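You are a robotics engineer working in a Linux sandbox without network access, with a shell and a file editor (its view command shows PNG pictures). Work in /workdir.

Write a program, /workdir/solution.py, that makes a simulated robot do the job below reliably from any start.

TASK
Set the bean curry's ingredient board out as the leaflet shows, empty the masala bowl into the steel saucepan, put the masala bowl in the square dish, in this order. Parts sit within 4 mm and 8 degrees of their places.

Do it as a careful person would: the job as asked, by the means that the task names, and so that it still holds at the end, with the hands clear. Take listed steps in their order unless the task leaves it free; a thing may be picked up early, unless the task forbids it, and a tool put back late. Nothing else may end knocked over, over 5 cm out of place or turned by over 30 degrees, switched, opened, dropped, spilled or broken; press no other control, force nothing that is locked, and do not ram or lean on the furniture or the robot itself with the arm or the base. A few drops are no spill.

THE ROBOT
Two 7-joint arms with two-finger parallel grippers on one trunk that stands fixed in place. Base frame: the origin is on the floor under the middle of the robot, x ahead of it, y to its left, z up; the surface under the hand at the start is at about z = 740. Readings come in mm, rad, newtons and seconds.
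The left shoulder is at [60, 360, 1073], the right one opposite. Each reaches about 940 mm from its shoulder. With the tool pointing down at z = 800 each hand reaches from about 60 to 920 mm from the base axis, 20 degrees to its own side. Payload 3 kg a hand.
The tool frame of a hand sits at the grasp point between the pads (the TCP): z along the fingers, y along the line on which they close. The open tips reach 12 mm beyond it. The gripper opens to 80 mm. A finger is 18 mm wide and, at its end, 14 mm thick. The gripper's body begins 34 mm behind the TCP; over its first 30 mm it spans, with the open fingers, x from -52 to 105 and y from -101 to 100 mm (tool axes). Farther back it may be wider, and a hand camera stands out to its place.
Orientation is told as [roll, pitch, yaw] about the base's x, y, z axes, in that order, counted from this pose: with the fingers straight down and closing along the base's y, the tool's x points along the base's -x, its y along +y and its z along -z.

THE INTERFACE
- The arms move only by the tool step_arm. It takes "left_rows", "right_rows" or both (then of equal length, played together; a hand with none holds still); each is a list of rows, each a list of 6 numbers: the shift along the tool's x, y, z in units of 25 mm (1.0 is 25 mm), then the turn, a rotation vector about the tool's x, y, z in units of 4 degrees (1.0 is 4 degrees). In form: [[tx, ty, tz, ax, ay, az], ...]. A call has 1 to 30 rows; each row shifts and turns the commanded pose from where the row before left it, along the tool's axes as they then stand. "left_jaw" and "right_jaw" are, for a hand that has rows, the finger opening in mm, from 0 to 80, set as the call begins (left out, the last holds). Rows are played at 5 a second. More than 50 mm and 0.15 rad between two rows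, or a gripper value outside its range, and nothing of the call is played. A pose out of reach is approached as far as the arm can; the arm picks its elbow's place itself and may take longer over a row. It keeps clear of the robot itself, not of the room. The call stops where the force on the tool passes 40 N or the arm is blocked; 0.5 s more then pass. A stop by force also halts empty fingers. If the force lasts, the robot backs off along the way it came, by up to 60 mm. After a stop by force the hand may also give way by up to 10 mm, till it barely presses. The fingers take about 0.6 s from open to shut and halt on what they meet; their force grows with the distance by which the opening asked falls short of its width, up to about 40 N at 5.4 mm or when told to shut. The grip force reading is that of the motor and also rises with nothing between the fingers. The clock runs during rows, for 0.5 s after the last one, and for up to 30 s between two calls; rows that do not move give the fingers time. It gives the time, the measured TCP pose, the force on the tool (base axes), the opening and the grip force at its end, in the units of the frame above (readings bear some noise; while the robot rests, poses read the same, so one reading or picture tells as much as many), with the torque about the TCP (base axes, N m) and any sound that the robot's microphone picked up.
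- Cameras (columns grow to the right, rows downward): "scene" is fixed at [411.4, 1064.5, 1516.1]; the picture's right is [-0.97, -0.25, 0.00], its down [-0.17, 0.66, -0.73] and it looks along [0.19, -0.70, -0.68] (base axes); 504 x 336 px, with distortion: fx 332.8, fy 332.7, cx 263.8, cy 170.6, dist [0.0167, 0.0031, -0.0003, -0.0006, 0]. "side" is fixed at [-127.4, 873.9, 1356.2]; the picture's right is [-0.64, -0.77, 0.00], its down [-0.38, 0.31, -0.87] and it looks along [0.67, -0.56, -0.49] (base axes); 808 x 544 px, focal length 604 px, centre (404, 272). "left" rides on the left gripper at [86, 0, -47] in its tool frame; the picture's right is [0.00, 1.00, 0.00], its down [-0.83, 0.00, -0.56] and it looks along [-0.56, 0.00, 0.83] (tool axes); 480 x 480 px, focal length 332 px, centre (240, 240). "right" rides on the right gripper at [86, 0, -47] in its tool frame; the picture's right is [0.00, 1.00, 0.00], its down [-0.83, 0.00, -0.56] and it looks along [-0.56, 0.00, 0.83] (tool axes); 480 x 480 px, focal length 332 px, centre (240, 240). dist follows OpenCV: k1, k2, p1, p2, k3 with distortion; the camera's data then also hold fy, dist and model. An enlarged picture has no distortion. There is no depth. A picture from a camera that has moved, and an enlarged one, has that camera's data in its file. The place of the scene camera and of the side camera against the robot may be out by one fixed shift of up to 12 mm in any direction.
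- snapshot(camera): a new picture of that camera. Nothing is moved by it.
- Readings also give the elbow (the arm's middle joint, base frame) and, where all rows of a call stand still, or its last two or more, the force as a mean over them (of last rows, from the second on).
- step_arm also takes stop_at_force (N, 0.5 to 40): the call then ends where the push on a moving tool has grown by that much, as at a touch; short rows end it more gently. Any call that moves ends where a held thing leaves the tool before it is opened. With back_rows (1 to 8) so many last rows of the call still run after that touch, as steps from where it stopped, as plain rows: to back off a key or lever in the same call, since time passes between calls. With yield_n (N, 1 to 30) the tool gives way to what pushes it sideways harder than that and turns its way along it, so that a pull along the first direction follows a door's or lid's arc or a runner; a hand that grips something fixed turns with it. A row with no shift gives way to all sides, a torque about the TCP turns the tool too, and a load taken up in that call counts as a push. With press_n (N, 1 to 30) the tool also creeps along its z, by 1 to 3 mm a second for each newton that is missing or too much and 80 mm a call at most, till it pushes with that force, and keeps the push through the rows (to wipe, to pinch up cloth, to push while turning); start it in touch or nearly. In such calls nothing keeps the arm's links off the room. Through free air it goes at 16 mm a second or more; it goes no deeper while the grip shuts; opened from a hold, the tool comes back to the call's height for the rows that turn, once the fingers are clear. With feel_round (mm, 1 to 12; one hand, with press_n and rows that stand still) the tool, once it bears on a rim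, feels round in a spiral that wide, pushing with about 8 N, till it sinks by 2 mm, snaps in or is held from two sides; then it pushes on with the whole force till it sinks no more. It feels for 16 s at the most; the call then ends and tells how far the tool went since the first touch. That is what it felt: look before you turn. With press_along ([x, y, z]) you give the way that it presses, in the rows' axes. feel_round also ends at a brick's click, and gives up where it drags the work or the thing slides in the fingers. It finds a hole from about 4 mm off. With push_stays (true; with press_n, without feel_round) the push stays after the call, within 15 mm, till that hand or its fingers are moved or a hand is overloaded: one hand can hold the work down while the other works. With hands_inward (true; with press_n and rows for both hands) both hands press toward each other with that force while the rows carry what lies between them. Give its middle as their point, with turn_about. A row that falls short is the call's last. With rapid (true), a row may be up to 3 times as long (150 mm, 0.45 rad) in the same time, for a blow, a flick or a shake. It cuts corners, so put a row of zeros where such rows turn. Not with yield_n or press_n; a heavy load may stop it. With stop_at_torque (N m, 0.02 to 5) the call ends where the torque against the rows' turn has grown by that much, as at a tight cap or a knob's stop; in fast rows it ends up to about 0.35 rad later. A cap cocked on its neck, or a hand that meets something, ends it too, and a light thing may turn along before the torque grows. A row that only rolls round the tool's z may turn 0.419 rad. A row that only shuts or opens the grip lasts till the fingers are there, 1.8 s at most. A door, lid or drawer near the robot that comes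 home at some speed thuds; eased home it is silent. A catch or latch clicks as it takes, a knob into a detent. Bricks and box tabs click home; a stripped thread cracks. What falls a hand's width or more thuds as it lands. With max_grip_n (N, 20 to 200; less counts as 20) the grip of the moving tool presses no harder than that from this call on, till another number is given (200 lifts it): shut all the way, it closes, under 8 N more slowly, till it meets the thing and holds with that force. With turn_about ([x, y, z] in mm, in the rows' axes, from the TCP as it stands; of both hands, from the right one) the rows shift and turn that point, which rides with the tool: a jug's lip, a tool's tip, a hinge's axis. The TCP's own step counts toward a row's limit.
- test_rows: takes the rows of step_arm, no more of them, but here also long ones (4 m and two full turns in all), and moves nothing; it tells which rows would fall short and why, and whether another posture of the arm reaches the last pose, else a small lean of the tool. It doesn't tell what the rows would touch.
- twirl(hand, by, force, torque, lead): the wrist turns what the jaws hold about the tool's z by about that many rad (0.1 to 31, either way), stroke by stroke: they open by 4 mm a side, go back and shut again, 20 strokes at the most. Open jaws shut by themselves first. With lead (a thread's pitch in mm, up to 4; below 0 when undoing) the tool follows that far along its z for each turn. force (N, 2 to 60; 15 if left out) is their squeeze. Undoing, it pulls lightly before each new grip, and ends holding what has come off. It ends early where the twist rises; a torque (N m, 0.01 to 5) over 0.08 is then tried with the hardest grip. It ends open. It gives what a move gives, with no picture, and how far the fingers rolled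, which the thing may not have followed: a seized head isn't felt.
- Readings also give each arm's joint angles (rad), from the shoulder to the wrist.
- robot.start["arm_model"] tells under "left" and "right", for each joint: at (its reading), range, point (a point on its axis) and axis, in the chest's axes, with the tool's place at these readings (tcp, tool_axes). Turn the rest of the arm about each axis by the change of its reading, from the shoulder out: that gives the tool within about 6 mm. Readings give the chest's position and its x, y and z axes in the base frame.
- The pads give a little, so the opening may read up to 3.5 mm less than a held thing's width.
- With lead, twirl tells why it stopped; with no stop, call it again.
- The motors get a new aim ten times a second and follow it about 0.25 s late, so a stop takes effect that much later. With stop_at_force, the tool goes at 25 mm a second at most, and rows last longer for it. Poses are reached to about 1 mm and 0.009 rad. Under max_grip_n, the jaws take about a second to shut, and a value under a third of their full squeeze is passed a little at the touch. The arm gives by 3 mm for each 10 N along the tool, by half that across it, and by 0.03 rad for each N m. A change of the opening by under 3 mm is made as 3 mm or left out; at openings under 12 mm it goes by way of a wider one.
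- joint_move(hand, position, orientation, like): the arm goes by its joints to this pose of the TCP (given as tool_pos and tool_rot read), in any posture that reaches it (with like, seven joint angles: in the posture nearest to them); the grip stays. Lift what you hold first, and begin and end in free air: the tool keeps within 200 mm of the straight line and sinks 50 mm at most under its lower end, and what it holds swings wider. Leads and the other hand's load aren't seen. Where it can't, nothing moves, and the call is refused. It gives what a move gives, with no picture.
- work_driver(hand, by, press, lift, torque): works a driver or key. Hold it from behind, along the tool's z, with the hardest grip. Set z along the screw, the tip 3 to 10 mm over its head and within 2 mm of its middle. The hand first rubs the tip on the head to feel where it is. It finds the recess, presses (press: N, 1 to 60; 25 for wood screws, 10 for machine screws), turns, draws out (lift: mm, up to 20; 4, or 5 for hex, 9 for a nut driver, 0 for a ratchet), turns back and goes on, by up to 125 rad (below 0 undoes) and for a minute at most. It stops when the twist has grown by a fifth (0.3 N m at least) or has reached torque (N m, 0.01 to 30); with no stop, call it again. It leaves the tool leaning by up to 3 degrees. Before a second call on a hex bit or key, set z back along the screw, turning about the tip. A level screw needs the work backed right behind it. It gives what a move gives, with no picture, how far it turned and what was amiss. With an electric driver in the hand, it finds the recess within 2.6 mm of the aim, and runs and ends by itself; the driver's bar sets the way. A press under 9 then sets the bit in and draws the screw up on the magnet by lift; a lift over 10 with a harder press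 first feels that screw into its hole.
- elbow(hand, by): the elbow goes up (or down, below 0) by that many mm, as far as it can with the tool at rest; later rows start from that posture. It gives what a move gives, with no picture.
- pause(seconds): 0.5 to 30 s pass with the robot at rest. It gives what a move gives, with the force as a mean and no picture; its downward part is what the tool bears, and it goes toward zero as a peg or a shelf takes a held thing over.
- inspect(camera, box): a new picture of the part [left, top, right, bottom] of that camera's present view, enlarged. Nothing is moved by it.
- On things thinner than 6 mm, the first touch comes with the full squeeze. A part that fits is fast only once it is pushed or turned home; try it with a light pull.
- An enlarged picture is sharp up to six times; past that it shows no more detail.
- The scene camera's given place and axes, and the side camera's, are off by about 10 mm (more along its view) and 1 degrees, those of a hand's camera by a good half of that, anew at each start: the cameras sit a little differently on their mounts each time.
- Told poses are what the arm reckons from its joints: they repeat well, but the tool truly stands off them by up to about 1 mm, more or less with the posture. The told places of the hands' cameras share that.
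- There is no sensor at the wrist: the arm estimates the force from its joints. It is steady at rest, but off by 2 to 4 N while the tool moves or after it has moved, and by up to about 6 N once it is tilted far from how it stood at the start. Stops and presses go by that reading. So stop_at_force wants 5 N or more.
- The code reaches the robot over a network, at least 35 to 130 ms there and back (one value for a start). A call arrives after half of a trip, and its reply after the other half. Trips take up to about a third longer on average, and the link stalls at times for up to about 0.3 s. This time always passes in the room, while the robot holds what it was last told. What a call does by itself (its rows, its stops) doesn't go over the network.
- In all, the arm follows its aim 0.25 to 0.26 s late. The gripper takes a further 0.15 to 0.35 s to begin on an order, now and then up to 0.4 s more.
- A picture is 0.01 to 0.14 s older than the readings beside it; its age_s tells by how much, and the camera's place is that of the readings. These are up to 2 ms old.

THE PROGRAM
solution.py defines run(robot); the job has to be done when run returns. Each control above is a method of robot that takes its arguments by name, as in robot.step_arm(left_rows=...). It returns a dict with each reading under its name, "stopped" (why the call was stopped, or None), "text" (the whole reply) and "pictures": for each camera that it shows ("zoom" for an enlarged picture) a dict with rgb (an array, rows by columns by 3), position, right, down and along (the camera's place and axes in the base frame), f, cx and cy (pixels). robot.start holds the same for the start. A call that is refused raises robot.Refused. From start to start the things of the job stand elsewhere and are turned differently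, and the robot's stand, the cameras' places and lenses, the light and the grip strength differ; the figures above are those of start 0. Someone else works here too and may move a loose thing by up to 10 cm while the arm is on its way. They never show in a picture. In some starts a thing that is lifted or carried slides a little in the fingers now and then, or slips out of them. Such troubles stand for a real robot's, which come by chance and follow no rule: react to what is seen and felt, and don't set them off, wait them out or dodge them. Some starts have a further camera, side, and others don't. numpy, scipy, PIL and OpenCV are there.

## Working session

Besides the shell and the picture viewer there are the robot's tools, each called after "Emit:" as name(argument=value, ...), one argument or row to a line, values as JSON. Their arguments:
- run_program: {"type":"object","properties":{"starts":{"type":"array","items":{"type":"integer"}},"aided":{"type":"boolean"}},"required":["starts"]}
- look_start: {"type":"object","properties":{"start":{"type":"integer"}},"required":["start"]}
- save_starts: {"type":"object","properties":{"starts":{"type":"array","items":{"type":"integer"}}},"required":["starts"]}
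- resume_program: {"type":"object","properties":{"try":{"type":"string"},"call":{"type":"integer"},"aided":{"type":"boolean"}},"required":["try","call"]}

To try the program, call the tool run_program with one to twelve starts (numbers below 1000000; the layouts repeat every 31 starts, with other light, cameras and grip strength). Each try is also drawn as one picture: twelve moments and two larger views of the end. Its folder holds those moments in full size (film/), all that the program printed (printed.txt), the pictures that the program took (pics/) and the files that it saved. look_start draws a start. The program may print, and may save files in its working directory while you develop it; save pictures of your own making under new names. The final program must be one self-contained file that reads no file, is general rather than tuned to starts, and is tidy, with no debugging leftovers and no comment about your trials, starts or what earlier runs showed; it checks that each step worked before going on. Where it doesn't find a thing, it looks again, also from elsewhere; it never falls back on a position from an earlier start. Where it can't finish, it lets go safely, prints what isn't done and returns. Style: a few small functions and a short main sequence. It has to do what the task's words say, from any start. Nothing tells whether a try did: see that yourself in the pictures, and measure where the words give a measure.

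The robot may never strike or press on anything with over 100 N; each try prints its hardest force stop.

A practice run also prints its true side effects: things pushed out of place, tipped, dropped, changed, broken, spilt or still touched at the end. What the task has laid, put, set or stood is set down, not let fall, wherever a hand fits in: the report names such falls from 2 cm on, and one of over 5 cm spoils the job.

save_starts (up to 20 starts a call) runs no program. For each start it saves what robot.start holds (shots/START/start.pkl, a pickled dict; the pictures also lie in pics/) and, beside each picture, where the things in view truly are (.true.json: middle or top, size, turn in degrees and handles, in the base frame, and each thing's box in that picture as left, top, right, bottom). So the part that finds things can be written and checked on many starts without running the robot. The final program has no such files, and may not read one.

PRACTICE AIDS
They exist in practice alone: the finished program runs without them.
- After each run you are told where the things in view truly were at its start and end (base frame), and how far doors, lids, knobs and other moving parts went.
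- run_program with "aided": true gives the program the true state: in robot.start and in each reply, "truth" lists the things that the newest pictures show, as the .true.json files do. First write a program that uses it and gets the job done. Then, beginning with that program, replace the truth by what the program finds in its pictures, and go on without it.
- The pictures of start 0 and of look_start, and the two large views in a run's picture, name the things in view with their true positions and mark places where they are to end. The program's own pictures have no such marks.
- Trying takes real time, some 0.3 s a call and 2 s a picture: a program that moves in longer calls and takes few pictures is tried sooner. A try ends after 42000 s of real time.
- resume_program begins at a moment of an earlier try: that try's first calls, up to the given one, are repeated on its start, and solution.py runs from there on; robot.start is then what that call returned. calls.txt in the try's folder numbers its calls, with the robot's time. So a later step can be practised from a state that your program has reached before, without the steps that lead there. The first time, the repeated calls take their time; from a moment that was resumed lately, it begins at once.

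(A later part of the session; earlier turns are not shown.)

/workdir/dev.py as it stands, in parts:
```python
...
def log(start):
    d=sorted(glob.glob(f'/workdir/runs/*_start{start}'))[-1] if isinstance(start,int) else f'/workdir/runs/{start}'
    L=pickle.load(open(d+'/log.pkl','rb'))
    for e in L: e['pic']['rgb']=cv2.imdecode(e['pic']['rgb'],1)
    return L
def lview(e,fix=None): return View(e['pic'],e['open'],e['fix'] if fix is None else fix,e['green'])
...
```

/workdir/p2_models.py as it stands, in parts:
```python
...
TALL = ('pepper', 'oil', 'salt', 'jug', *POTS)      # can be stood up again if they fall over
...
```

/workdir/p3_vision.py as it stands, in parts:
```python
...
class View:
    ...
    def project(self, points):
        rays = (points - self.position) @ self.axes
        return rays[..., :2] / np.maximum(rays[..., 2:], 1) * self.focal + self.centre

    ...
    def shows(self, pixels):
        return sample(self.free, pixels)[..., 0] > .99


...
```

```bash
cd /workdir; cat p4_plan.py p5_arm.py
```

```text
# ---------------------------------------------------------------- planning

SHOULDER = {'left': np.array([60.0, 360, 1073]), 'right': np.array([60.0, -360, 1073])}
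WRIST_MIDDLE = {'left': -45, 'right': 45}            # middle of the wrist's turn, against the arm's heading
LEANS = (0, -10, 10, -20, 20, -28, 28, -36, 36, -45, 45)
LYING_LEANS = (-45, -60, 60, -75, 75, -90, 90, -110, 110)
POURING_LEAN = -35                                   # the hand leans back, so it need not turn far to pour
POURING_ROLL = 125
FINGER_POINTS = 36
BLOCKED = 1000                                       # the cost of what can't be done


def hand_points(opening):
    """Points on the hand's hull in the frame of its pose (z up the hand), the fingers first."""
    fingers = [(x, side * (opening / 2 + y), z) for side in (-1, 1) for x in (-9, 0, 9)
               for y, z in ((0, -12), (14, -12), (0, 6), (14, 6), (20, 15), (26, 24))]
    palm = [(x, y, z) for y in np.linspace(-102, 102, 17)
            for x, z in ((0, 34), (-19, 34), (19, 34), (-25, 62), (25, 62), (-30, 100), (30, 100))]
    mounts = [(x, y, z) for y in (-14, 0, 14)
              for x, z in ((52, 45), (35, 45), (52, 83), (-94, 50), (-108, 72), (-72, 62), (-50, 80))]
    return np.vstack([fingers, palm, mounts, ring(48, 110, 12), ring(55, 160, 12), ring(70, 210, 12)])


def gap(points, world):
    """Distance of points (..., 3) from the nearest thing; room above a thing counts extra."""
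    least = np.full(points.shape[:-1], 1e3)
    for name, pose in world.items():
        x, y, z = np.moveaxis((points - pose[:3]) @ axes(pose), -1, 0)
        if name == 'board':
            parts = [(abs(x) - 180, abs(y) - 122, 3 * (z - BOARD_TOP))]
        elif name == 'leaflet':
            parts = [(abs(x) - 215, z - 268, .57 * z - .82 * y - 4)]
        else:
            parts = [(np.hypot(x - at, y) - radius, 2 * (z - top), -z) for at, radius, top in SOLID[name]]
        for a, b, c in parts:
            least = np.minimum(least, np.maximum(np.maximum(a, b), c))
    return least


def without(world, name):
    return {other: pose for other, pose in world.items() if other != name}


def unwound(hand, poses):
    """The poses, with the yaw counted as the wrist can take it."""
    poses = np.array(poses, float)
    out = poses[..., :2] - SHOULDER[hand][:2]
    middle = np.degrees(np.arctan2(out[..., 1], out[..., 0])) + WRIST_MIDDLE[hand]
    poses[..., 3] = middle + wrapped(poses[..., 3] - middle)
    return poses


def posture(hand, poses):
    """Distance from shoulder to wrist, the wrist's roll against the arm's heading, and its bend."""
    x, y, z = np.moveaxis(axes(poses), -1, 0)
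    arm = poses[:, :3] + 207 * z - SHOULDER[hand]
    out = arm - z * (arm * z).sum(1, keepdims=True)
    out /= np.linalg.norm(out, axis=1, keepdims=True)
    span = np.linalg.norm(arm - 88 * out, axis=1)
    roll = np.degrees(np.arctan2(-(out * y).sum(1), (out * x).sum(1))) * np.sign(WRIST_MIDDLE[hand])
    bend = np.arccos(-(arm * z).sum(1) / span) - np.arccos(np.minimum((span ** 2 + 47600) / (786 * span), 1))
    return span, 45 + wrapped(roll - 45), np.degrees(bend) - 12


def strain(hand, poses):
    """A cost for awkward poses, for those out of reach, and for those where the other arm waits."""
    span, roll, bend = posture(hand, poses)
    cost = sum(np.maximum(excess, 0) for excess in
               ((span - 640) / 8, (320 - span) / 10, (abs(roll - 45) - 110) / 8, (10 - bend) / 2))
    across = placed([[0, 0, 150]], poses)[:, 0, 1] * -np.sign(SHOULDER[hand][1])
    return cost + BLOCKED * ((span > 712) | (span < 255) | (abs(roll - 45) > 150) | (across > 240))


def within_reach(hand, poses):
    """The poses, drawn toward the shoulder or away from it as far as the arm needs."""
    poses = np.array(poses, float)
    for _ in range(3):
        span, out = posture(hand, poses)[0], poses[:, :2] - SHOULDER[hand][:2]
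        poses[:, :2] += out * ((np.clip(span, 260, 705) - span) / np.linalg.norm(out, axis=1))[:, None]
    return poses


def line(start, end, step=30, turn=7):
    """Poses from start (left out) to end, at most a step and a turn apart."""
    change = np.asarray(end) - start
    count = int(np.ceil(max(1, np.linalg.norm(change[:3]) / step, np.linalg.norm(change[3:]) / turn)))
    return np.linspace(start, end, count + 1)[1:]


def chain(corners, step=30, turn=7):
    return np.vstack([line(a, b, step, turn) for a, b in zip(corners, corners[1:])])


def routes(hand, start, end, hull, world):
    """Ways up, across and down that clear everything: the plain one, then higher ones or with the tool upright."""
    low, high = sorted((start[2], end[2]))
    for least, upright in ((high, False), (high + 100, False), (low, True), (high + 100, True)):
        for z in np.arange(min(least, 1200), 1250, 10):
            over = [raised(pose, max(z - pose[2], 0)) for pose in (start, end)]
            over[1:1] = [pose * [1, 1, 1, 1, 0] for pose in over] * upright
            across = within_reach(hand, np.vstack([over[0], chain(over, 20, 6)]))
            points = placed(hull, across)
            if gap(points, world).min() > 24 and points[..., 2].min() > TABLE + 20:
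                break
        yield chain(np.vstack([start, across, end]))


def look_pose(hand, target, world, distance, yaw, lean, yaw_weight):
    """A free pose with the camera on the target, near this yaw and lean; and its cost."""
    poses = grid([0], [0], [0], range(0, 360, 15), (34, 25, 15, 5, -5, -15))
    poses[:, :3] = target - placed([CAMERA + distance * CAMERA_AXES[:, 2]], poses)[:, 0]
    poses = unwound(hand, poses)
    cost = strain(hand, poses) + abs(poses[:, 4] - lean) / 6 + abs(poses[:, 3] - yaw) * yaw_weight
    cost += BLOCKED * (gap(placed(hand_points(80), poses), world).min(1) < 20)
    return poses[cost.argmin()], cost.min()


def holding(pose, holds):
    """The hand's poses for a thing at this pose; a hold is the hand's pose in the upright thing's frame.

    A lying thing that is taken at a slant is turned into line by the closing jaws.
    """
    holds = np.asarray(holds, float)
    lean = holds[..., 4:] + pose[4] * np.sign(np.cos(np.radians(holds[..., 3:4])))
    return np.concatenate([pose[:3] + holds[..., :3] @ axes(pose).T, pose[3] + holds[..., 3:4], lean], -1)


def hold_of(pose, hand_pose):
    turn = hand_pose[3] - pose[3]
    lean = hand_pose[4] - pose[4] * np.sign(np.cos(np.radians(turn)))
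    return np.r_[(hand_pose[:3] - pose[:3]) @ axes(pose), turn, lean]


def approach_opening(name, pose):
    return min(80, GRIP[name][1] + (34 if pose[4] else 16))


def all_holds(name, leans):
    """Ways to hold a thing, as an array (leans, ways, 5); the fingers clear its foot, the palm its rim."""
    spots = (range(-90, 51, 10), (0, 180)) if name == 'spoon' else ([0], range(0, 360, 10))
    holds = np.array([grid(spots[0], [0], [GRIP[name][0]], spots[1], [lean]) for lean in leans])
    lean = np.radians(abs(holds[..., 4]))
    holds[..., 2] = np.maximum(holds[..., 2] + np.minimum(10 * lean, 8) * (name == 'jug'),
                               12 * np.cos(lean) + 9 * np.sin(lean) + 2.5)
    return holds


def grasp_level(name, pose, world):
    """The pose that the hand aims for: the fingers fit neither into the spoon's slot nor far under a fallen thing."""
    if name == 'spoon' and over_board(pose, world['board']):
        return raised(pose, TABLE + BOARD_TOP - pose[2])
    return raised(pose, 3 * bool(pose[4]))


def hold_costs(name, pose, holds, world, opening):
    """For each hand, the cost of each hold on the thing at this pose, with the jaws that far open."""
    poses = holding(grasp_level(name, pose, world), holds).reshape(-1, 5)
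    points = placed(hand_points(opening), poses)
    room = np.minimum(gap(points, without(world, name)).min(1), 2 * (points[:, FINGER_POINTS:, 2].min(1) - TABLE - 3))
    own = gap(placed(hand_points(approach_opening(name, pose)), poses), {name: pose}).min(1)
    cost = np.maximum(16 - room, 0) ** 2 / 8 + abs(poses[:, 4]) / 8 + RNG.random(len(poses))
    cost += BLOCKED * ((room < 4) | (own < 4) | (abs(poses[:, 4]) > 62))
    if name == 'spoon':
        blind = (holds[..., 3].ravel() > 90) & over_board(pose, world['board'])   # its bowl before the camera
        cost += abs(holds[..., 0].ravel() - 20) / 15 + BLOCKED * blind
    if pose[4]:
        slant = abs(np.sin(np.radians(holds[..., 3].ravel())))
        cost += 20 * slant + BLOCKED * (slant > .7)
    return {hand: (cost + np.maximum(strain(hand, poses), strain(hand, raised(poses, 130)))).reshape(holds.shape[:2])
            for hand in SHOULDER}


def pick_costs(name, pose, holds, world):
    return hold_costs(name, pose, holds, world, approach_opening(name, pose))


def put_costs(name, pose, holds, world):
    return hold_costs(name, pose, holds, world, GRIP[name][1] + 9)


def ease(name, world):
    """The cost of the easiest hold on the thing where it stands."""
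    return min(costs.min() for costs in pick_costs(name, world[name], all_holds(name, LEANS), world).values())


def plan_move(name, start, goal, world, bias, pouring=False):
    """The cheapest (cost, hand, hold) from start to goal; a round thing may arrive at any turn."""
    holds, plans = all_holds(name, [POURING_LEAN] if pouring else LYING_LEANS if start[4] else LEANS), []
    hands = sorted(SHOULDER, key=lambda hand: np.linalg.norm(world['pan'][:3] - SHOULDER[hand]))[:2 - pouring]
    picks, puts = pick_costs(name, start, holds, world), put_costs(name, goal, holds, world)
    for hand in hands:
        for ways, pick, put in zip(holds, picks[hand], puts[hand]):
            cost = pick + (put if name in POINTING else put.min()) + bias(hand, ways)
            if pouring:
                cost += abs(posture(hand, holding(start, ways))[1] - POURING_ROLL) / 20
            plans.append((cost.min(), hand, ways[cost.argmin()]))
    return min(plans, key=lambda plan: plan[0])


def best_turn(name, goal, hand, hold, yaw, world):
    """The goal of a round thing, turned so that the hand has room and need not turn far from this yaw."""
    if name in POINTING or goal[4]:
        return goal
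    turns = grid([0], [0], [0], range(0, 360, 10), [0])
    swing = abs(unwound(hand, holding(goal, hold + turns))[:, 3] - yaw)
    return goal + turns[(put_costs(name, goal, hold + turns[None], world)[hand] + swing / 80).argmin()]


def free_spots(name, views, world, lean):
    """Poses, upright or lying, on bare table with room all round, the nearest first."""
    turns = world['board'][3] + np.arange(0, 360, 90) if name in POINTING or lean else [world[name][3]]
    poses = grid(range(360, 880, 40), range(-500, 700, 40), [TABLE], turns, [0])
    margin = placed(body(name, 22), [0, 0, 0, 0, lean])
    bare = likeness([(margin * [1, 1, 0], GREEN, 'top')], views, poses) > .7
    poses = poses[bare & (gap(placed(margin, poses), without(world, name)).min(1) > 10)] + [0, 0, 0, 0, lean]
    return resting(name, poses[np.argsort(np.linalg.norm((poses - world[name])[:, :2], axis=1))], world)


def plan_detour(name, goal, views, world, later, bias, pouring=False):
    """A free spot from which the thing can later go on to its goal, and the plan that takes it there.

    A fallen thing that can't be stood up from where it lies is first laid down where it can.
    """
    for lean in sorted({0, world[name][4]}):
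        options = []
        for spot in free_spots(name, views, world, lean)[:160]:
            first = plan_move(name, world[name], spot, world, bias)
            if first[0] < BLOCKED:
                onward = np.r_[spot[:2], TABLE, 0, 0] if lean else goal
                total = first[0] + plan_move(name, spot, onward, later, bias, pouring)[0]
                options += [(total, spot, first)] * bool(total < BLOCKED)
            if len(options) == 12:
                break
        if options:
            return min(options, key=lambda option: option[0])[1:]
    raise Trouble(f'no way to bring the {name} to its place')


def plan_pour(hand, hull, world):
    """Sweeps of the hand over the pan that tip the bowl from too little to pour to well past level, the best first."""
    options, out = [], world['pan'][:2] - SHOULDER[hand][:2]
    for roll, height in grid(range(95, 160, 10), range(165, 200, 10)):
        yaw = np.degrees(np.arctan2(out[1], out[0])) + roll * np.sign(WRIST_MIDDLE[hand])
        start = shifted(np.r_[world['pan'][:3], yaw, 0], -15, 0, height) + [0, 0, 0, 0, POURING_LEAN + 45]
        sweep = np.vstack([start, line(start, start + [0, 0, 30, 0, 95], turn=3)])
        room, span = gap(placed(hull, sweep), world).min(), posture(hand, sweep)[0].max()
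        cost = abs(roll - POURING_ROLL) / 10 + height / 10 + max(22 - room, 0) / 3 + max(span - 680, 0) / 5
        options += [(cost, sweep)] * bool(room > 12)
    return [sweep for _, sweep in sorted(options, key=lambda option: option[0])]

# ---------------------------------------------------------------- moving

PARK = {'left': np.array([400.0, 500, 1150, 0, 0]), 'right': np.array([400.0, -480, 1150, 0, 0])}
PLAIN_POSTURE = [0, -.6, 0, 2.4, 0, 1.4, 0]
TOOL = np.array([-1, 1, -1])                         # the tool's axes against those of the hand's pose


class Arm:
    """One arm, moved by poses, with its camera."""

    def __init__(self, robot, hand):
        self.robot, self.hand, self.reply = robot, hand, robot.start
        self.mount, self.green, self.yaw, self.stuck = np.zeros(6), None, None, False

    def read(self, key):
        return self.reply[f'{self.hand}_{key}']

    def turn(self):
        return Rotation.from_euler('xyz', self.read('tool_rot')).as_matrix()

    def pose(self):
        turn = self.turn()
        yaw = np.degrees(np.arctan2(-turn[0, 1], turn[1, 1]))
        pose = unwound(self.hand, [*self.read('tool_pos'), yaw, np.degrees(np.arctan2(-turn[2, 0], turn[2, 2]))])
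        if self.yaw is not None:
            pose[3] = self.yaw + wrapped(yaw - self.yaw)
        return pose

    def play(self, rows, jaw=None, **options):
        if jaw is not None:
            options[f'{self.hand}_jaw'] = float(np.clip(jaw, 0, 80))
        self.reply = self.robot.step_arm(**{f'{self.hand}_rows': np.asarray(rows).tolist()}, **options)
        return self.reply['stopped']

    def rows(self, poses):
        places = np.vstack([self.read('tool_pos'), poses[:, :3]])
        turns = np.concatenate([self.turn()[None], axes(poses)]) * TOOL
        steps = Rotation.from_matrix(np.swapaxes(turns[:-1], 1, 2) @ turns[1:]).as_rotvec(degrees=True)
        return np.c_[np.einsum('nij,ni->nj', turns[:-1], np.diff(places, axis=0)) / 25, steps / 4]

    def reaches(self, poses):
        rows = self.rows(poses[np.unique(np.linspace(0, len(poses) - 1, 30).round().astype(int))])
        return 'every row is in reach' in self.robot.test_rows(**{f'{self.hand}_rows': rows.tolist()})['text']

    def follow(self, poses, jaw=None, **options):
        """Go through the poses; gives the reason if that was stopped."""
        rows = self.rows(poses)
        for i in range(0, len(rows), 30):
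            stopped = self.play(rows[i:i + 30], jaw, **options)
            left = np.linalg.norm((poses - self.pose())[i:i + 30, :3], axis=1)
            self.yaw = poses[i + left.argmin() if stopped else i + len(left) - 1, 3]
            if stopped or left[-1] > 8:
                self.stuck |= not stopped
                return stopped or 'out of reach'

    def move(self, poses, jaw=None, **options):
        stopped = self.follow(poses, jaw, **options)
        if stopped:
            raise Trouble(f'the {self.hand} arm did not get there ({stopped})')

    def rise(self, by):
        pose = self.pose()
        self.follow(line(pose, raised(pose, by), 18))

    def wound_up(self):
        """Whether the arm has got stuck, or the joints that swing its upper part have turned far."""
        return self.stuck or abs(np.array(self.read('joint angles'))[[0, 2]]).max() > 1.6

    def unwind(self):
        self.stuck, self.yaw = False, None
        self.reply = self.robot.joint_move(hand=self.hand, position=PARK[self.hand][:3].tolist(),
                                           orientation=[0, 0, 0], like=PLAIN_POSTURE)

    def set_jaw(self, opening):
        if self.play(np.zeros((4, 6)), opening):
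            self.play(np.zeros((4, 6)), opening)

    def press_down(self, **options):
        self.play(np.zeros((8, 6)), press_n=6, press_along=(-self.turn()[2] * TOOL).tolist(), **options)

    def rest(self, seconds=.5):
        self.reply = self.robot.pause(seconds=seconds)

    def look(self):
        self.rest()
        picture = self.robot.snapshot(camera=self.hand)['pictures'][self.hand]
        view = View(picture, self.read('opening'), self.mount, self.green)
        self.green = view.green
        return view

    def zoom(self, view, point, radius):
        """An enlarged picture of what lies round this point of the present view."""
        middle, half = view.project(point), view.focal * radius / np.linalg.norm(point - view.position)
        box = np.clip(np.r_[middle - half, middle + half], 0, len(view.free))
        picture = self.robot.inspect(camera=self.hand, box=box.tolist())['pictures']['zoom']
        return View(picture, self.read('opening'), self.mount, self.green)
```

```bash
cd /workdir; cat p6_task.py p9_dev.py
```

```text
# ---------------------------------------------------------------- the job

SURVEY = {'left': [(420, 170, 1150, 0, 0), (680, 200, 1130, 0, 12), (680, 520, 1130, 0, 12), (420, 560, 1150, 0, 0)],
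          'right': [(420, -80, 1150, 0, 0), (680, -110, 1130, 0, 12), (680, -400, 1130, 0, 12),
                    (420, -400, 1150, 0, 0)]}
TRIES = 6
DRIFT = {'spoon': 5, 'dish': 8, 'pan': 16}           # more than this between two looks means that it was moved
AWKWARD = 42                                         # a move that costs more is made by way of a free spot


class Cook:
    """What is known of the table, and the steps of the job."""

    def __init__(self, robot):
        self.arms = {hand: Arm(robot, hand) for hand in SHOULDER}
        self.arm = self.arms['right']
        self.world, self.views = {}, {}
        self.seated, self.emptied = [], False
        self.load = self.hold = self.origin = None
        self.plan, self.failed = (None, None), []

    # Getting about

    def park(self):
        """Take the empty hand aside, and its arm back to a plain posture."""
        try:
            self.travel(PARK[self.arm.hand], 80)
        except Trouble:
            self.arm.rise(200)
        if self.arm.wound_up():
            self.arm.unwind()

    def use(self, hand):
        """Go on with this hand; the other one waits aside."""
        if self.arm.hand != hand or self.arm.wound_up():
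            self.park()
            self.arm = self.arms[hand]

    def bias(self, hand, holds):
        """A cost for changing hands, and for holds like those that have failed in this step."""
        again = [abs(wrapped(holds[:, 3] - hold[3])) < 35 for other, hold in self.failed if other == hand]
        return 3 * (hand != self.arm.hand) + 6 * sum(again)

    def load_points(self, hand_pose):
        """The hull of what is carried, with the hand at this pose."""
        lean = np.r_[0, 0, 0, self.hold[3:]]
        return placed((body(self.load) - self.hold[:3]) @ axes(lean), hand_pose)

    def hull(self):
        hand = hand_points(self.arm.read('opening') if self.load else 80)
        return np.vstack([hand, self.load_points(np.zeros(5))]) if self.load else hand

    def travel(self, pose, jaw=None):
        arm, world = self.arm, without(self.world, self.load)
        ways = routes(arm.hand, arm.pose(), unwound(arm.hand, pose), self.hull(), world)
        way = next(filter(arm.reaches, ways), None)
        if way is None:
            arm.stuck = True
            raise Trouble(f'there is no way for the {arm.hand} arm')
        arm.move(way, jaw)
        if self.load:
            self.check_grip()

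    # Looking

    def survey(self, missed=None):
        """Look over the whole table with both hands and find everything that is not yet set out."""
        for hand in ('left', 'right'):
            self.use(hand)
            self.views[hand] = []
            for pose in SURVEY[hand]:
                self.travel(pose, 80)
                self.views[hand].append(self.arm.look())
        self.world['leaflet'] = find_large('leaflet', self.all_views(), ANYWHERE['leaflet'])
        if 'board' not in self.world:
            self.calibrate()
            self.world['leaflet'] = find_large('leaflet', self.all_views(), ANYWHERE['leaflet'])
        known = self.seated + ['bowl'] * self.emptied
        self.world.update(find_all(self.all_views(), self.world, known, missed))

    def all_views(self):
        return [view.remount(self.arms[hand].mount) for hand in self.views for view in self.views[hand]]

    def calibrate(self):
        """Measure the board, and by it how each hand's camera sits on its mount."""
        board = find_large('board', self.all_views(), ANYWHERE['board'])
        for hand in ('right', 'left'):
            self.use(hand)
            out, views = board[:2] - SHOULDER[hand][:2], []
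            target = np.r_[board[:2] - out * max(0, 1 - 620 / np.linalg.norm(out)), TABLE + BOARD_TOP]
            middle = np.degrees(np.arctan2(out[1], out[0])) + WRIST_MIDDLE[hand]
            for turn, distance, lean in ((-125, 340, 15), (-45, 280, -15), (35, 340, 34), (120, 320, 5)):
                yaw = middle + turn * np.sign(WRIST_MIDDLE[hand])
                self.travel(look_pose(hand, target, self.world, distance, yaw, lean, 1 / 8)[0])
                views.append(self.arm.look())
            fits = [fit_board(views, board + [0, 0, 0, flip, 0], WIDE_WINDOWS, WITH_MOUNT) for flip in (0, 180)]
            board, self.arm.mount, support = max(fits, key=lambda fit: fit[2])
            if support < .6:
                raise Trouble('the board was not made out')
        self.world['board'] = board

    def measure_board(self, views):
        """Follow the board, which slides easily; gives whether its edges were found."""
        views = [view.without(without(self.world, self.load)) for view in views]
        free = SIDEWAYS if self.load == 'spoon' else FLAT      # the slot is then seen end-on
        for windows in (WINDOWS, WIDE_WINDOWS):
            board, _, support = fit_board(views, self.world['board'], windows, free)
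            if support > .65:
                self.move_board(board)
                return True

    def move_board(self, board):
        self.world['board'] = board
        self.world.update({name: place_of(name, board) for name in self.seated})

    def find_board_again(self):
        """Look at the whole board from high up, after it was not where it had been."""
        old, views = self.world['board'], []
        for turn in (-50, 50):
            yaw = self.arm.pose()[3] + turn
            self.travel(look_pose(self.arm.hand, old[:3], self.world, 420, yaw, 15, 1 / 8)[0], 80)
            views.append(self.look())
        steps = range(-105, 106, 15)
        guess = find_large('board', views, old + grid(steps, steps, [0], range(-30, 31, 10), [0]))
        for board in (guess, old):
            self.move_board(board)
            if self.measure_board(views):
                return

    def look(self):
        """A picture from the working hand, less what it holds."""
        view = self.arm.look()
        if self.load:
            view.hide(self.load_points(self.arm.pose()).reshape(-1, 16, 3))
        return view

    def sight(self, name, view):
        return (sight_glass if name == 'bowl' and self.emptied else sight)(name, view, self.world)

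    def look_at(self, name, lean, turn):
        """One close look from above; gives the thing's pose, or None."""
        target = shifted(self.world[name], z=90 if name == 'pan' else 30)[:3]
        looks = {hand: look_pose(hand, target, self.world, 240, arm.pose()[3] + turn, lean,
                                 1 / 10 if turn else 1 / 60)
                 for hand, arm in self.arms.items()}
        hand = min(looks, key=lambda hand: looks[hand][1] + 3 * (hand != self.arm.hand))
        if looks[hand][1] > BLOCKED:
            return None
        self.use(hand)
        self.travel(looks[hand][0], 80)
        view = self.arm.look()
        pose = self.sight(name, view)
        if pose is not None and name == 'jug' and not pose[4]:
            pose, margin = jug_turn(self.arm.zoom(view, shifted(pose, z=60)[:3], 65), pose)
            pose = pose if margin > .15 else None
        self.follow_neighbours(name, view)
        if pose is not None:
            self.world[name] = pose
            if over_board(pose, self.world['board']):
                self.measure_board([view])
            if np.linalg.norm(shifted(pose, z=30)[:2] - target[:2]) < 30:
                return pose

    def follow_neighbours(self, name, view):
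        """Note where other things in full view have gone, if they are no longer at their places."""
        for other in self.world.keys() & SOLID.keys() - {name, *self.seated}:
            if view.shows(view.project(placed(body(other), self.world[other]))).all():
                if find(other, [view], self.world, near(self.world[other], 20))[1] < .2:
                    pose = self.sight(other, view)
                    self.world[other] = self.world[other] if pose is None else pose

    def locate(self, name):
        """The thing's exact pose: look where it was, then from other sides, then over the whole table."""
        for _ in range(2):
            for lean, turn in ((34, 0), (25, 90), (15, -180)):
                pose = self.look_at(name, lean, turn)
                if pose is not None:
                    return pose
            self.survey(name)
        raise Trouble(f'the {name} was not found')

    def confirm(self, name):
        """Measure the thing once more from where the hand is; it must not have been moved."""
        old, new = self.world[name], self.sight(name, self.look())
        if new is None or new[4] != old[4] or np.linalg.norm((new - old)[:2]) > DRIFT.get(name, 7):
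            raise Trouble(f'the {name} is no longer where it was')
        trust = .5 if name == 'spoon' else 1                   # the spoon is now seen end-on
        self.world[name] = old + np.clip(trust * (new - old), -2.5, 2.5) * [1, 1, 0, 0, 0]

    # Handling

    def check_grip(self):
        if self.arm.read('grip_force') < 8 or abs(self.arm.read('opening') - GRIP[self.load][1]) > 5.5:
            raise Trouble(f'the {self.load} is not in the hand')

    def pick(self, name, hand, hold):
        def grasp():
            return unwound(hand, holding(grasp_level(name, self.world[name], self.world), hold))

        self.plan = hand, hold
        self.use(hand)
        self.travel(raised(grasp(), 70), approach_opening(name, self.world[name]))
        self.confirm(name)
        self.arm.move(line(self.arm.pose(), raised(grasp(), 55)))
        self.arm.move(line(self.arm.pose(), grasp()), stop_at_force=6)
        self.arm.set_jaw(GRIP[name][1] - 8)
        self.load, self.origin = name, self.world[name]
        self.hold = hold_of(self.origin, self.arm.pose())
        self.check_grip()
        self.arm.rise(45)
        self.check_grip()

    def turned(self, goal):
        return best_turn(self.load, goal, self.arm.hand, self.hold, self.arm.pose()[3], self.world)

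    def hand_over(self, pose, height=0):
        return unwound(self.arm.hand, raised(holding(grasp_level(self.load, pose, self.world), self.hold), height))

    def lower(self, pose):
        """Lower the load to this pose by touch; gives how much too high it stays."""
        target = self.hand_over(pose)
        self.arm.move(line(self.arm.pose(), raised(target, 14), 10))
        self.arm.follow(line(self.arm.pose(), raised(target, 0 if self.load == 'spoon' else -5), 3), stop_at_force=5)
        self.check_grip()
        return self.arm.pose()[2] - target[2]

    def release(self, pose):
        self.arm.set_jaw(self.arm.read('opening') + 10)
        self.world[self.load], self.load = pose, None
        self.arm.rise(70)

    def set_down(self, pose):
        self.travel(self.hand_over(pose, 25))
        self.lower(pose)
        self.release(pose)

    def seat(self):
        """Put the load into its pocket, easing it in if it lands on the rim."""
        def place():
            return place_of(self.load, self.world['board']) + spin

        views, spin = [], 0
        spin = self.turned(place()) - place()
        aside = -40 * (self.load == 'spoon')         # the spoon would hide its slot
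        for height in (80, 22):
            self.travel(self.hand_over(shifted(place(), y=aside), height))
            views.append(self.look())
            if not self.measure_board(views):
                raise BoardMoved('the board is no longer where it was')
        seat_level = self.hand_over(place())[2]
        if self.lower(place()) > 3.5 and self.load != 'spoon':
            self.arm.press_down()
            if self.arm.pose()[2] > seat_level + 3.5:
                self.arm.press_down(feel_round=4)
            if self.arm.pose()[2] > seat_level + 3.5:
                raise Trouble(f'the {self.load} did not go into its pocket')
        self.release(place())

    def let_go(self):
        """Put back what is held, or else open the hand, and get clear."""
        if self.load and self.arm.read('grip_force') > 8:
            try:
                self.arm.rise(20)
                return self.set_down(self.origin)
            except Trouble:
                pose = self.arm.pose()
                self.arm.follow(line(pose, raised(pose, TABLE - pose[2]), 5), stop_at_force=5)
        if self.load:
            self.world[self.load][:2] = self.load_points(self.arm.pose()).mean(0)[:2]
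            self.arm.set_jaw(GRIP[self.load][1] + 16)
            self.load = None
        self.arm.rise(70)

    def shift(self, name, goal, later, pouring=False):
        """Stand the thing on a free spot from which it can go to the goal when the table is as told."""
        spot, (_, hand, hold) = plan_detour(name, goal, self.all_views(), self.world, later, self.bias, pouring)
        self.pick(name, hand, hold)
        self.origin = self.turned(spot)
        self.set_down(self.origin)
        self.locate(name)

    def fetch(self, name, goal, pouring=False):
        """Take the thing so that it can go to the goal, by way of a free spot if need be."""
        for limit in (AWKWARD, BLOCKED, BLOCKED, BLOCKED):
            pose = self.world[name]
            cost, hand, hold = plan_move(name, pose, goal, self.world, self.bias, pouring)
            if cost < limit and not pose[4] and not over_board(pose, self.world['board']):
                return self.pick(name, hand, hold)
            self.shift(name, goal, self.world, pouring)
        raise Trouble(f'the {name} could not be brought within reach')

    def pour(self):
        """Tip the bowl over the pan and shake it until it is seen to be empty."""
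        arm = self.arm
        for sweep in plan_pour(arm.hand, self.hull(), without(self.world, 'bowl'))[:10]:
            entry = within_reach(arm.hand, np.linspace(sweep[0] - [0, 0, 0, 0, 45], sweep[0], 10))
            self.travel(entry[0])
            if arm.reaches(np.vstack([entry, sweep])):
                break
        else:
            raise Trouble('there is no way to tip the bowl over the pan')
        arm.move(entry)
        try:
            self.confirm('pan')
            arm.move(sweep)
            for _ in range(3):
                arm.move(np.array([shifted(sweep[-1], 12 * way, 0, 8 * way) for way in [1, -1] * 5 + [0]]))
                self.check_grip()
                if not self.masala_left():
                    self.emptied = True
                    break
        finally:
            if arm.read('grip_force') > 8:
                arm.move(np.vstack([line(arm.pose(), sweep[0]), entry[::-1]]))
        if not self.emptied:
            raise Trouble('the masala sticks in the bowl')

    def masala_left(self):
        view = self.arm.look()
        inside = np.vstack([ring(21 + z / 5, z, 60) for z in range(4, 32, 2)])
        pixels = view.project(placed((inside - self.hold[:3]) @ axes(np.r_[0, 0, 0, self.hold[3:]]), self.arm.pose()))
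        red, _, bright = sample(view.tint, pixels)[view.shows(pixels)].T
        return ((red > .33) & (bright < -.2)).mean() > .03

    # The steps

    def is_set(self, name):
        off = self.world[name] - place_of(name, self.world['board'])
        return np.linalg.norm(off[:2]) < 3 and not off[4] and (name not in POINTING or abs(wrapped(off[3])) < 5)

    def clear_the_way(self):
        """Bring nearer now whatever the things set out before it would put out of reach."""
        later = dict(self.world)
        for name in PLACES:
            goal = place_of(name, self.world['board'])
            if ease(name, later) > max(AWKWARD / 2, ease(name, self.world) + 5):
                self.locate(name)
                self.shift(name, goal, later)
            later[name] = goal

    def set_out(self, name):
        self.locate(name)
        if not self.is_set(name):
            self.fetch(name, place_of(name, self.world['board']))
            self.seat()
            self.locate(name)
        if not self.is_set(name):
            raise Trouble(f'the {name} is not at its place')
        self.seated.append(name)

    def bowl_place(self):
        return np.r_[self.world['dish'][:2], TABLE + DISH_FLOOR, 0, 0]

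    def empty_bowl(self):
        for name in ('pan', 'dish', 'bowl'):
            self.locate(name)
        self.fetch('bowl', self.bowl_place(), pouring=True)
        self.pour()

    def bowl_in_dish(self):
        return np.linalg.norm((self.locate('bowl') - self.bowl_place())[:2]) < 8

    def put_bowl_in_dish(self):
        if not self.load:
            if self.bowl_in_dish():
                return
            self.locate('dish')
            self.fetch('bowl', self.bowl_place())
        spin = self.turned(self.bowl_place()) - self.bowl_place()
        self.travel(self.hand_over(self.bowl_place() + spin, 75))
        self.confirm('dish')
        if abs(self.lower(self.bowl_place() + spin)) > 6:
            raise Trouble('the bowl did not come down on the dish')
        self.release(self.bowl_place() + spin)
        if not self.bowl_in_dish():
            raise Trouble('the bowl is not in the dish')

    def persist(self, step, *args):
        """Try a step until it works, tidying up after each trouble."""
        self.failed = []
        for attempt in range(TRIES):
            try:
                return step(*args)
            except Trouble as trouble:
                print(f'Trouble: {trouble}.')
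                self.failed.append(self.plan)
                self.let_go()
                if attempt == TRIES - 1:
                    raise
                if isinstance(trouble, BoardMoved):
                    self.find_board_again()


def run(robot):
    cook = Cook(robot)
    steps = [('look over the table', cook.survey), ('clear the way', cook.clear_the_way)]
    steps += [(f'set out the {name}', cook.set_out, name) for name in PLACES]
    steps += [('empty the masala bowl', cook.empty_bowl), ('put the bowl in the dish', cook.put_bowl_in_dish)]
    try:
        while steps:
            cook.persist(*steps[0][1:])
            steps.pop(0)
        cook.park()
    except (Trouble, robot.Refused) as trouble:
        print(f'Stopped: {trouble}.')
    print('Not done: ' + ', '.join(step[0] for step in steps) if steps else 'Done.')


# ---- dev hooks
import pickle, sys, time, traceback
np.set_printoptions(suppress=True, precision=1, linewidth=200)
LOG = []; NOTES = open('notes.txt', 'w'); COOK = []
def note(*a): print(COOK[0].arm.reply['time'] if COOK else '', *a, file=NOTES, flush=True)
def hook(cls, name, show):
    f = getattr(cls, name) if cls else globals()[name]
    def g(*a, **k):
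        try: r = f(*a, **k)
        except Trouble as t: note(name, 'TROUBLE', t); raise
        s = show(a, k, r)
        if s is not None: note(name, *s)
        return r
    setattr(cls, name, g) if cls else globals().__setitem__(name, g)
_vi = View.__init__
def vi(self, picture, opening, mount, green=None):
    _vi(self, picture, opening, mount, green); c = COOK[0]
    LOG.append(dict(tag=sys._getframe(2).f_code.co_name, pic={**picture, 'rgb': cv2.imencode('.jpg', picture['rgb'], [1, 97])[1]}, open=opening, fix=mount.copy(), green=green, t=c.arm.reply['time'],
                    hand=c.arm.hand, q=c.arm.read('joint angles'), pose=c.arm.pose(), world={k: v.copy() for k, v in c.world.items()}, load=c.load, hold=c.hold, seated=list(c.seated), truth=dict(TRUTH)))
View.__init__ = vi
NAMES={'oil cruet':'oil','pepper grinder':'pepper','salt cellar':'salt','tomato jug':'jug','chickpea pot':'chickpeas','butter bean pot':'butter beans','baked bean pot':'baked beans','chilli dish':'chilli','masala bowl':'bowl','curry spoon':'spoon','steel saucepan':'pan','saucer':'dish','ingredient board':'board'}
TRUTH = {}
def take_truth(r):
    T = r.get('truth') or []
    for a in (T.get('things', []) if isinstance(T, dict) else T):
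        if a['name'] in NAMES:
            n = NAMES[a['name']]; p = np.r_[a.get('centre', a.get('top')), a['yaw'], 0]
            TRUTH[n] = np.r_[shifted(p, -{'jug': 11, 'pan': 65}.get(n, 0))[:4], a.get('tilt', 0)]
    return r
def err(n, p): return () if p is None or n not in TRUTH else ('ERR', np.r_[(p - TRUTH[n])[:2], wrapped(p[3] - TRUTH[n][3]) * (n in ('board', 'jug', 'spoon'))])
hook(Cook, '__init__', lambda a, k, r: COOK.append(a[0]))
hook(None, 'sight', lambda a, k, r: (len(LOG) - 1, a[0], r, 'T', TRUTH.get(a[0]), 'd', None if r is None else (r - a[2][a[0]])[:2], *err(a[0], r)))
hook(None, 'sight_glass', lambda a, k, r: (len(LOG) - 1, r, None if r is None else ((r - a[2]['dish'])[:2], round(refine('bowl', a[1], r)[1], 2)), *err('bowl', r)))
hook(None, 'jug_turn', lambda a, k, r: (r[0][3], round(r[1], 2)))
hook(None, 'fit_board', lambda a, k, r: (len(LOG) - 1, r[0][[0, 1, 3]], round(r[2], 2), *err('board', r[0])))
hook(Cook, 'pick', lambda a, k, r: (*a[1:], a[0].hold, a[0].arm.read('opening'), a[0].arm.read('grip_force')))
hook(Cook, 'lower', lambda a, k, r: (round(r, 1),))
hook(Arm, 'press_down', lambda a, k, r: (k, a[0].pose(), str(a[0].reply['stopped'])[30:70]))
hook(Cook, 'is_set', lambda a, k, r: (a[1], (a[0].world[a[1]] - place_of(a[1], a[0].world['board']))[:4]) if over_board(a[0].world[a[1]], a[0].world['board']) else None)
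hook(Cook, 'masala_left', lambda a, k, r: (len(LOG) - 1, r))
hook(None, 'plan_detour', lambda a, k, r: (a[0], r[0]))
hook(None, 'plan_pour', lambda a, k, r: (len(r), r[0][0]))
hook(Arm, 'reaches', lambda a, k, r: None if r else (a[0].hand, a[0].pose(), a[1][-1], np.degrees(a[0].read('joint angles')).round()))
hook(Arm, 'follow', lambda a, k, r: (a[1][-1], a[0].pose(), r, [l for l in a[0].reply['text'].split('\n') if 'short' in l or 'sound' in l]) if (r and 'stop_at_force' not in k) or 'sound' in a[0].reply['text'] or 'short' in a[0].reply['text'] else None)
hook(Arm, 'play', lambda a, k, r: ('FORCE', np.array(a[0].read('force')), k, r) if np.linalg.norm(a[0].read('force')) > 22 or (r and 'asked' not in r and 'left the tool' not in r and 'sank' not in r) else None)
hook(Arm, 'unwind', lambda a, k, r: (np.degrees(a[0].read('joint angles')),))
_run = run
def run(robot):
    class Spy:
        def __getattr__(s, k):
            f = getattr(robot, k)
            return (lambda *a, **kw: take_truth(f(*a, **kw))) if k in ('snapshot', 'step_arm', 'inspect') else f
    try: _run(Spy())
    finally: pickle.dump(LOG, open('log.pkl', 'wb'))
    if 'board' in TRUTH:
        B = TRUTH['board'] * [1, 1, 1, 1, 0]
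        note('END', ' '.join(f"{n[:6]}{np.r_[((TRUTH[n] - place_of(n, B))[:3] @ axes(B))[:2], TRUTH[n][2], wrapped(TRUTH[n][3] - B[3]) * (n in POINTING)].round(1).tolist()}" for n in PLACES), 'bowl', (TRUTH['bowl'] - TRUTH['dish'])[:2], TRUTH['bowl'][2])
```

```bash
cd /workdir; cat dev.py ed.py n.sh ev.sh x_topple.py t1.py e1.py; ls runs | tail -30
```

```text
from util import *
for _f in ('p1_head','p2_models','p3_vision','p4_plan','p5_arm','p6_task'): exec(open(f'/workdir/{_f}.py').read())
np.set_printoptions(suppress=True,precision=2,linewidth=170)
OLD={'butter beans':'butter','baked beans':'baked'}
def view(e): return View(e['pic'],e['open'],e['fix'])
def true(e,n):
    p=e['W'].get(OLD.get(n,n))
    if p is None: return None
    p=np.r_[p,0]
    if n=='jug': p=shifted(p,-2.2)
    if e['tag'].split()[0] not in('lift','hover'): p[2]=740 if p[2]<745 else 751
    return p
def entries(n,*tags):
    for e in data(OLD.get(n,n),*tags):
        p=true(e,n); t=e['tag'].split()[0]
        if p is None or (e['tilt'][OLD.get(n,n)] or 0)>(10 if n=='pan' else 4): continue
        if t in('at','shut','lift','hover') and np.linalg.norm(np.array(e['r'][e['cam']+'_tool_pos'])-p[:3])>125: continue
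        if t in('shut','lift','hover') and e['r'][e['cam']+'_grip_force']<5: continue
        if t in ('look','pre','after') and not (abs(proj(e['pic'],p[:3])-240)<170).all(): continue
        yield e
import glob
def log(start):
    d=sorted(glob.glob(f'/workdir/runs/*_start{start}'))[-1] if isinstance(start,int) else f'/workdir/runs/{start}'
    L=pickle.load(open(d+'/log.pkl','rb'))
    for e in L: e['pic']['rgb']=cv2.imdecode(e['pic']['rgb'],1)
    return L
def lview(e,fix=None): return View(e['pic'],e['open'],e['fix'] if fix is None else fix,e['green'])
def draw(e,items=(),k=1,fix=None):
    v=lview(e,fix); im=cv2.resize(e['pic']['rgb'],None,fx=k,fy=k,interpolation=cv2.INTER_CUBIC)
    for n,p,c in items:
        E=EDGES['board'] if n=='board' else outline(n,np.array(p,float),v)
        for u in (v.trace(E,np.array(p,float))[0] if len(E) else ()): cv2.circle(im,tuple(np.int32((u+.5)*k)),1,c,-1)
    return im
def survey_views(L):
    fix={e['hand']:e['fix'] for e in L}
    return [lview(e,fix[e['hand']]) for e in L[:8]]
def sub(f,a,b):
    s=open(f).read(); assert s.count(a)==1,(f,a,s.count(a)); open(f,'w').write(s.replace(a,b))
def between(f,a,b,new):
    s=open(f).read(); assert s.count(a)==1,(f,a,s.count(a)); i=s.index(a); j=s.index(b,i+1) if b else len(s); open(f,'w').write(s[:i]+new+s[j:])
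#!/bin/bash
# n.sh START FROM_REGEX COUNT
d=$(ls -d /workdir/runs/*_start$1 | tail -1); grep -m1 -A${3:-20} -E "$2" $d/notes.txt | sed -E 's/ +/ /g; s/\[ /[/g; s/ \]/]/g' | cut -c1-${4:-150}
#!/bin/bash
# ev.sh RUN : troubles and worst end errors of each start
for d in /workdir/runs/$1_*; do echo "== ${d##*start}"; grep -E "^[0-9.]+ (follow|reaches)|FORCE|feel_round" $d/notes.txt | sed -E 's/ +/ /g; s/\[ /[/g; s/ \]/]/g; s/hand out of reach, approached as far as the arm can//; s/; the commanded pose is now the measured one//' | cut -c1-${2:-210} | head -5
grep END $d/notes.txt | python3 -c "
import sys,re,numpy as np
for l in sys.stdin:
    v={n:eval(a) for n,a in re.findall(r'(\w+) ?(\[[^\]]*,[^\]]*\])',l)}; print('END',{n:a for n,a in v.items() if np.hypot(*a[:2])>2.2 or abs(a[3])>3 or n=='spoon'}, l[l.index('bowl'):].strip())"; done

# ---- practice only: tip things over to exercise the recovery
TRIES = 3
_so = Cook.set_out; DONE = set(); XR = np.random.default_rng(5)
def so(self, name):
    if name in TALL and name not in DONE:
        DONE.add(name)
        self.locate(name); self.fetch(name, place_of(name, self.world['board']))
        p = self.arm.pose(); tilt = (-50 if p[4] > 0 else 50) if abs(p[4]) > 5 else XR.choice([-40, 50])
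        try: self.arm.move(within_reach(self.arm.hand, line(p, p + [0, 0, 10, 0, tilt])))
        except Trouble: pass
        self.arm.set_jaw(80); self.load = None; self.arm.rise(70); self.arm.rest(2)
        note('TIPPED', name)
    return _so(self, name)
Cook.set_out = so
_pe = Cook.persist
def pe(self, step, *a):
    if step.__name__ in ('empty_bowl', 'put_bowl_in_dish') or a == ('spoon',) or a == ('chilli',): return
    try: _pe(self, step, *a)
    except Trouble: note('GAVE UP', a)
Cook.persist = pe
Cook.survey = (lambda f: lambda self, missed=None: None if missed else f(self))(Cook.survey)
from dev import *
import time
ims=[]
L=log(107); W0=dict(L[59]['world'])
for i in (59,60,104,105):
    e=L[i]; W={**e['world'],'baked beans':W0['baked beans']}; t=time.time(); p=sight('baked beans',lview(e),W); print(p,None if p is None else shifted(p,z=25),time.time()-t); ims.append(draw(e,[('baked beans',p,(255,0,0))] if p is not None else []))
L=log('013_start90'); k=[i for i,e in enumerate(L) if e['load']=='jug' or (i and 'jug' not in e['seated'] and 'oil' in e['seated'])]; print(k[:12])
W0=dict(L[k[0]]['world'])
for i in k[3:7]:
    e=L[i]; W={**e['world'],'jug':W0['jug']}; p=sight('jug',lview(e),W); print(i,p); ims.append(draw(e,[('jug',p,(255,0,0))] if p is not None else []))
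tile(ims,4,'a')
from ed import *
between('p2_models.py',"def side_patches(","def place_of(",'''def side_patches(name):
    """The patches of a thing that lies on its side on the table."""
    (_, radius, height), colour = SOLID[name][0], FALLEN_COLOUR.get(name, PATCHES[name][0][1])
    along = np.linspace(8, .8 * height - 4, 5)
    back = grid([-.8 * radius], [-.5 * radius, 0, .5 * radius], along)
    return [(back, colour, 'top'), (back, GREEN, 'not'), (grid([0], [-radius - 8, radius + 8], along), GREEN, 'top')]


''')
sub('p2_models.py',"LEAST_SHARPNESS =","FALLEN_COLOUR = {'baked beans': (.22, .14, 0)}\nLEAST_SHARPNESS =")
sub('p3_vision.py',"    return edges[view.shows(view.trace(edges, pose)[0])] if len(edges) else edges\n","    shown = view.shows(view.trace(edges, pose)[0])\n    return edges[shown & (shown.mean() > .3)]\n")
013_start62
013_start63
013_start67
013_start79
013_start90
014_start62
014_start63
014_start67
014_start79
014_start90
015_start100
015_start102
015_start103
015_start94
015_start95
015_start96
015_start97
015_start99
016_start96
017_start104
017_start105
017_start106
017_start107
017_start119
017_start123
017_start96
017_start99
018_start108
018_start109
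018_start111
```

```bash
cd /workdir; cat > t_lie2.py <<'EOF'
from dev import *
import sys,time
cases=[]
for run in ('018_start108','018_start109','018_start111','017_start107'):
    L=log(run)
    for i,e in enumerate(L):
        if e['tag']!='look' or e['load']: continue
        v=None
        for n,t in e['truth'].items():
            if n in TALL and t[4]>60:
                v=v or lview(e)
                px=v.project(t[:3]); d=np.linalg.norm(t[:3]-v.position)
                if (abs(px-240)<170).all() and v.shows(px[None])[0] and d<330: cases.append((run,i,n,t,d))
for c in cases: print(c[0][-3:],c[1],c[2],c[3].round(0),round(c[4]))
print(len(cases))
EOF
python3 t_lie2.py | awk '{printf "%s | ", $0; if (NR%2==0) print ""}' | sed -E 's/ +/ /g' | cut -c1-200
```

```text
108 21 pepper [693. 517. 760. -69. 91.] 146 | 108 23 pepper [598. 553. 760. -4. 91.] 179 | 
108 33 oil [746. 293. 760. 128. 90.] 192 | 108 35 oil [616. 565. 760. 18. 90.] 179 | 
108 38 oil [616. 565. 760. 18. 90.] 170 | 108 69 salt [722. 393. 759. -54. 91.] 142 | 
109 46 oil [ 774. 343. 760. -162. 90.] 164 | 109 75 oil [ 774. 343. 760. -162. 90.] 203 | 
109 77 oil [851. 366. 760. 16. 90.] 270 | 109 77 salt [715. 356. 759. -72. 91.] 169 | 
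109 79 salt [715. 356. 759. -72. 91.] 162 | 109 81 salt [715. 356. 759. -72. 91.] 172 | 
111 19 pepper [702. 138. 760. 112. 91.] 156 | 111 29 oil [787. 215. 760. 139. 90.] 130 | 
111 31 oil [787. 215. 760. 139. 90.] 130 | 111 33 oil [787. 215. 760. 139. 90.] 178 | 
111 35 oil [704. 198. 760. 156. 90.] 155 | 111 62 salt [694. 415. 759. 108. 91.] 165 | 
111 64 salt [694. 415. 759. 108. 91.] 164 | 111 66 salt [694. 415. 759. 108. 91.] 162 | 
111 87 salt [694. 415. 759. 108. 91.] 208 | 21 | 
```

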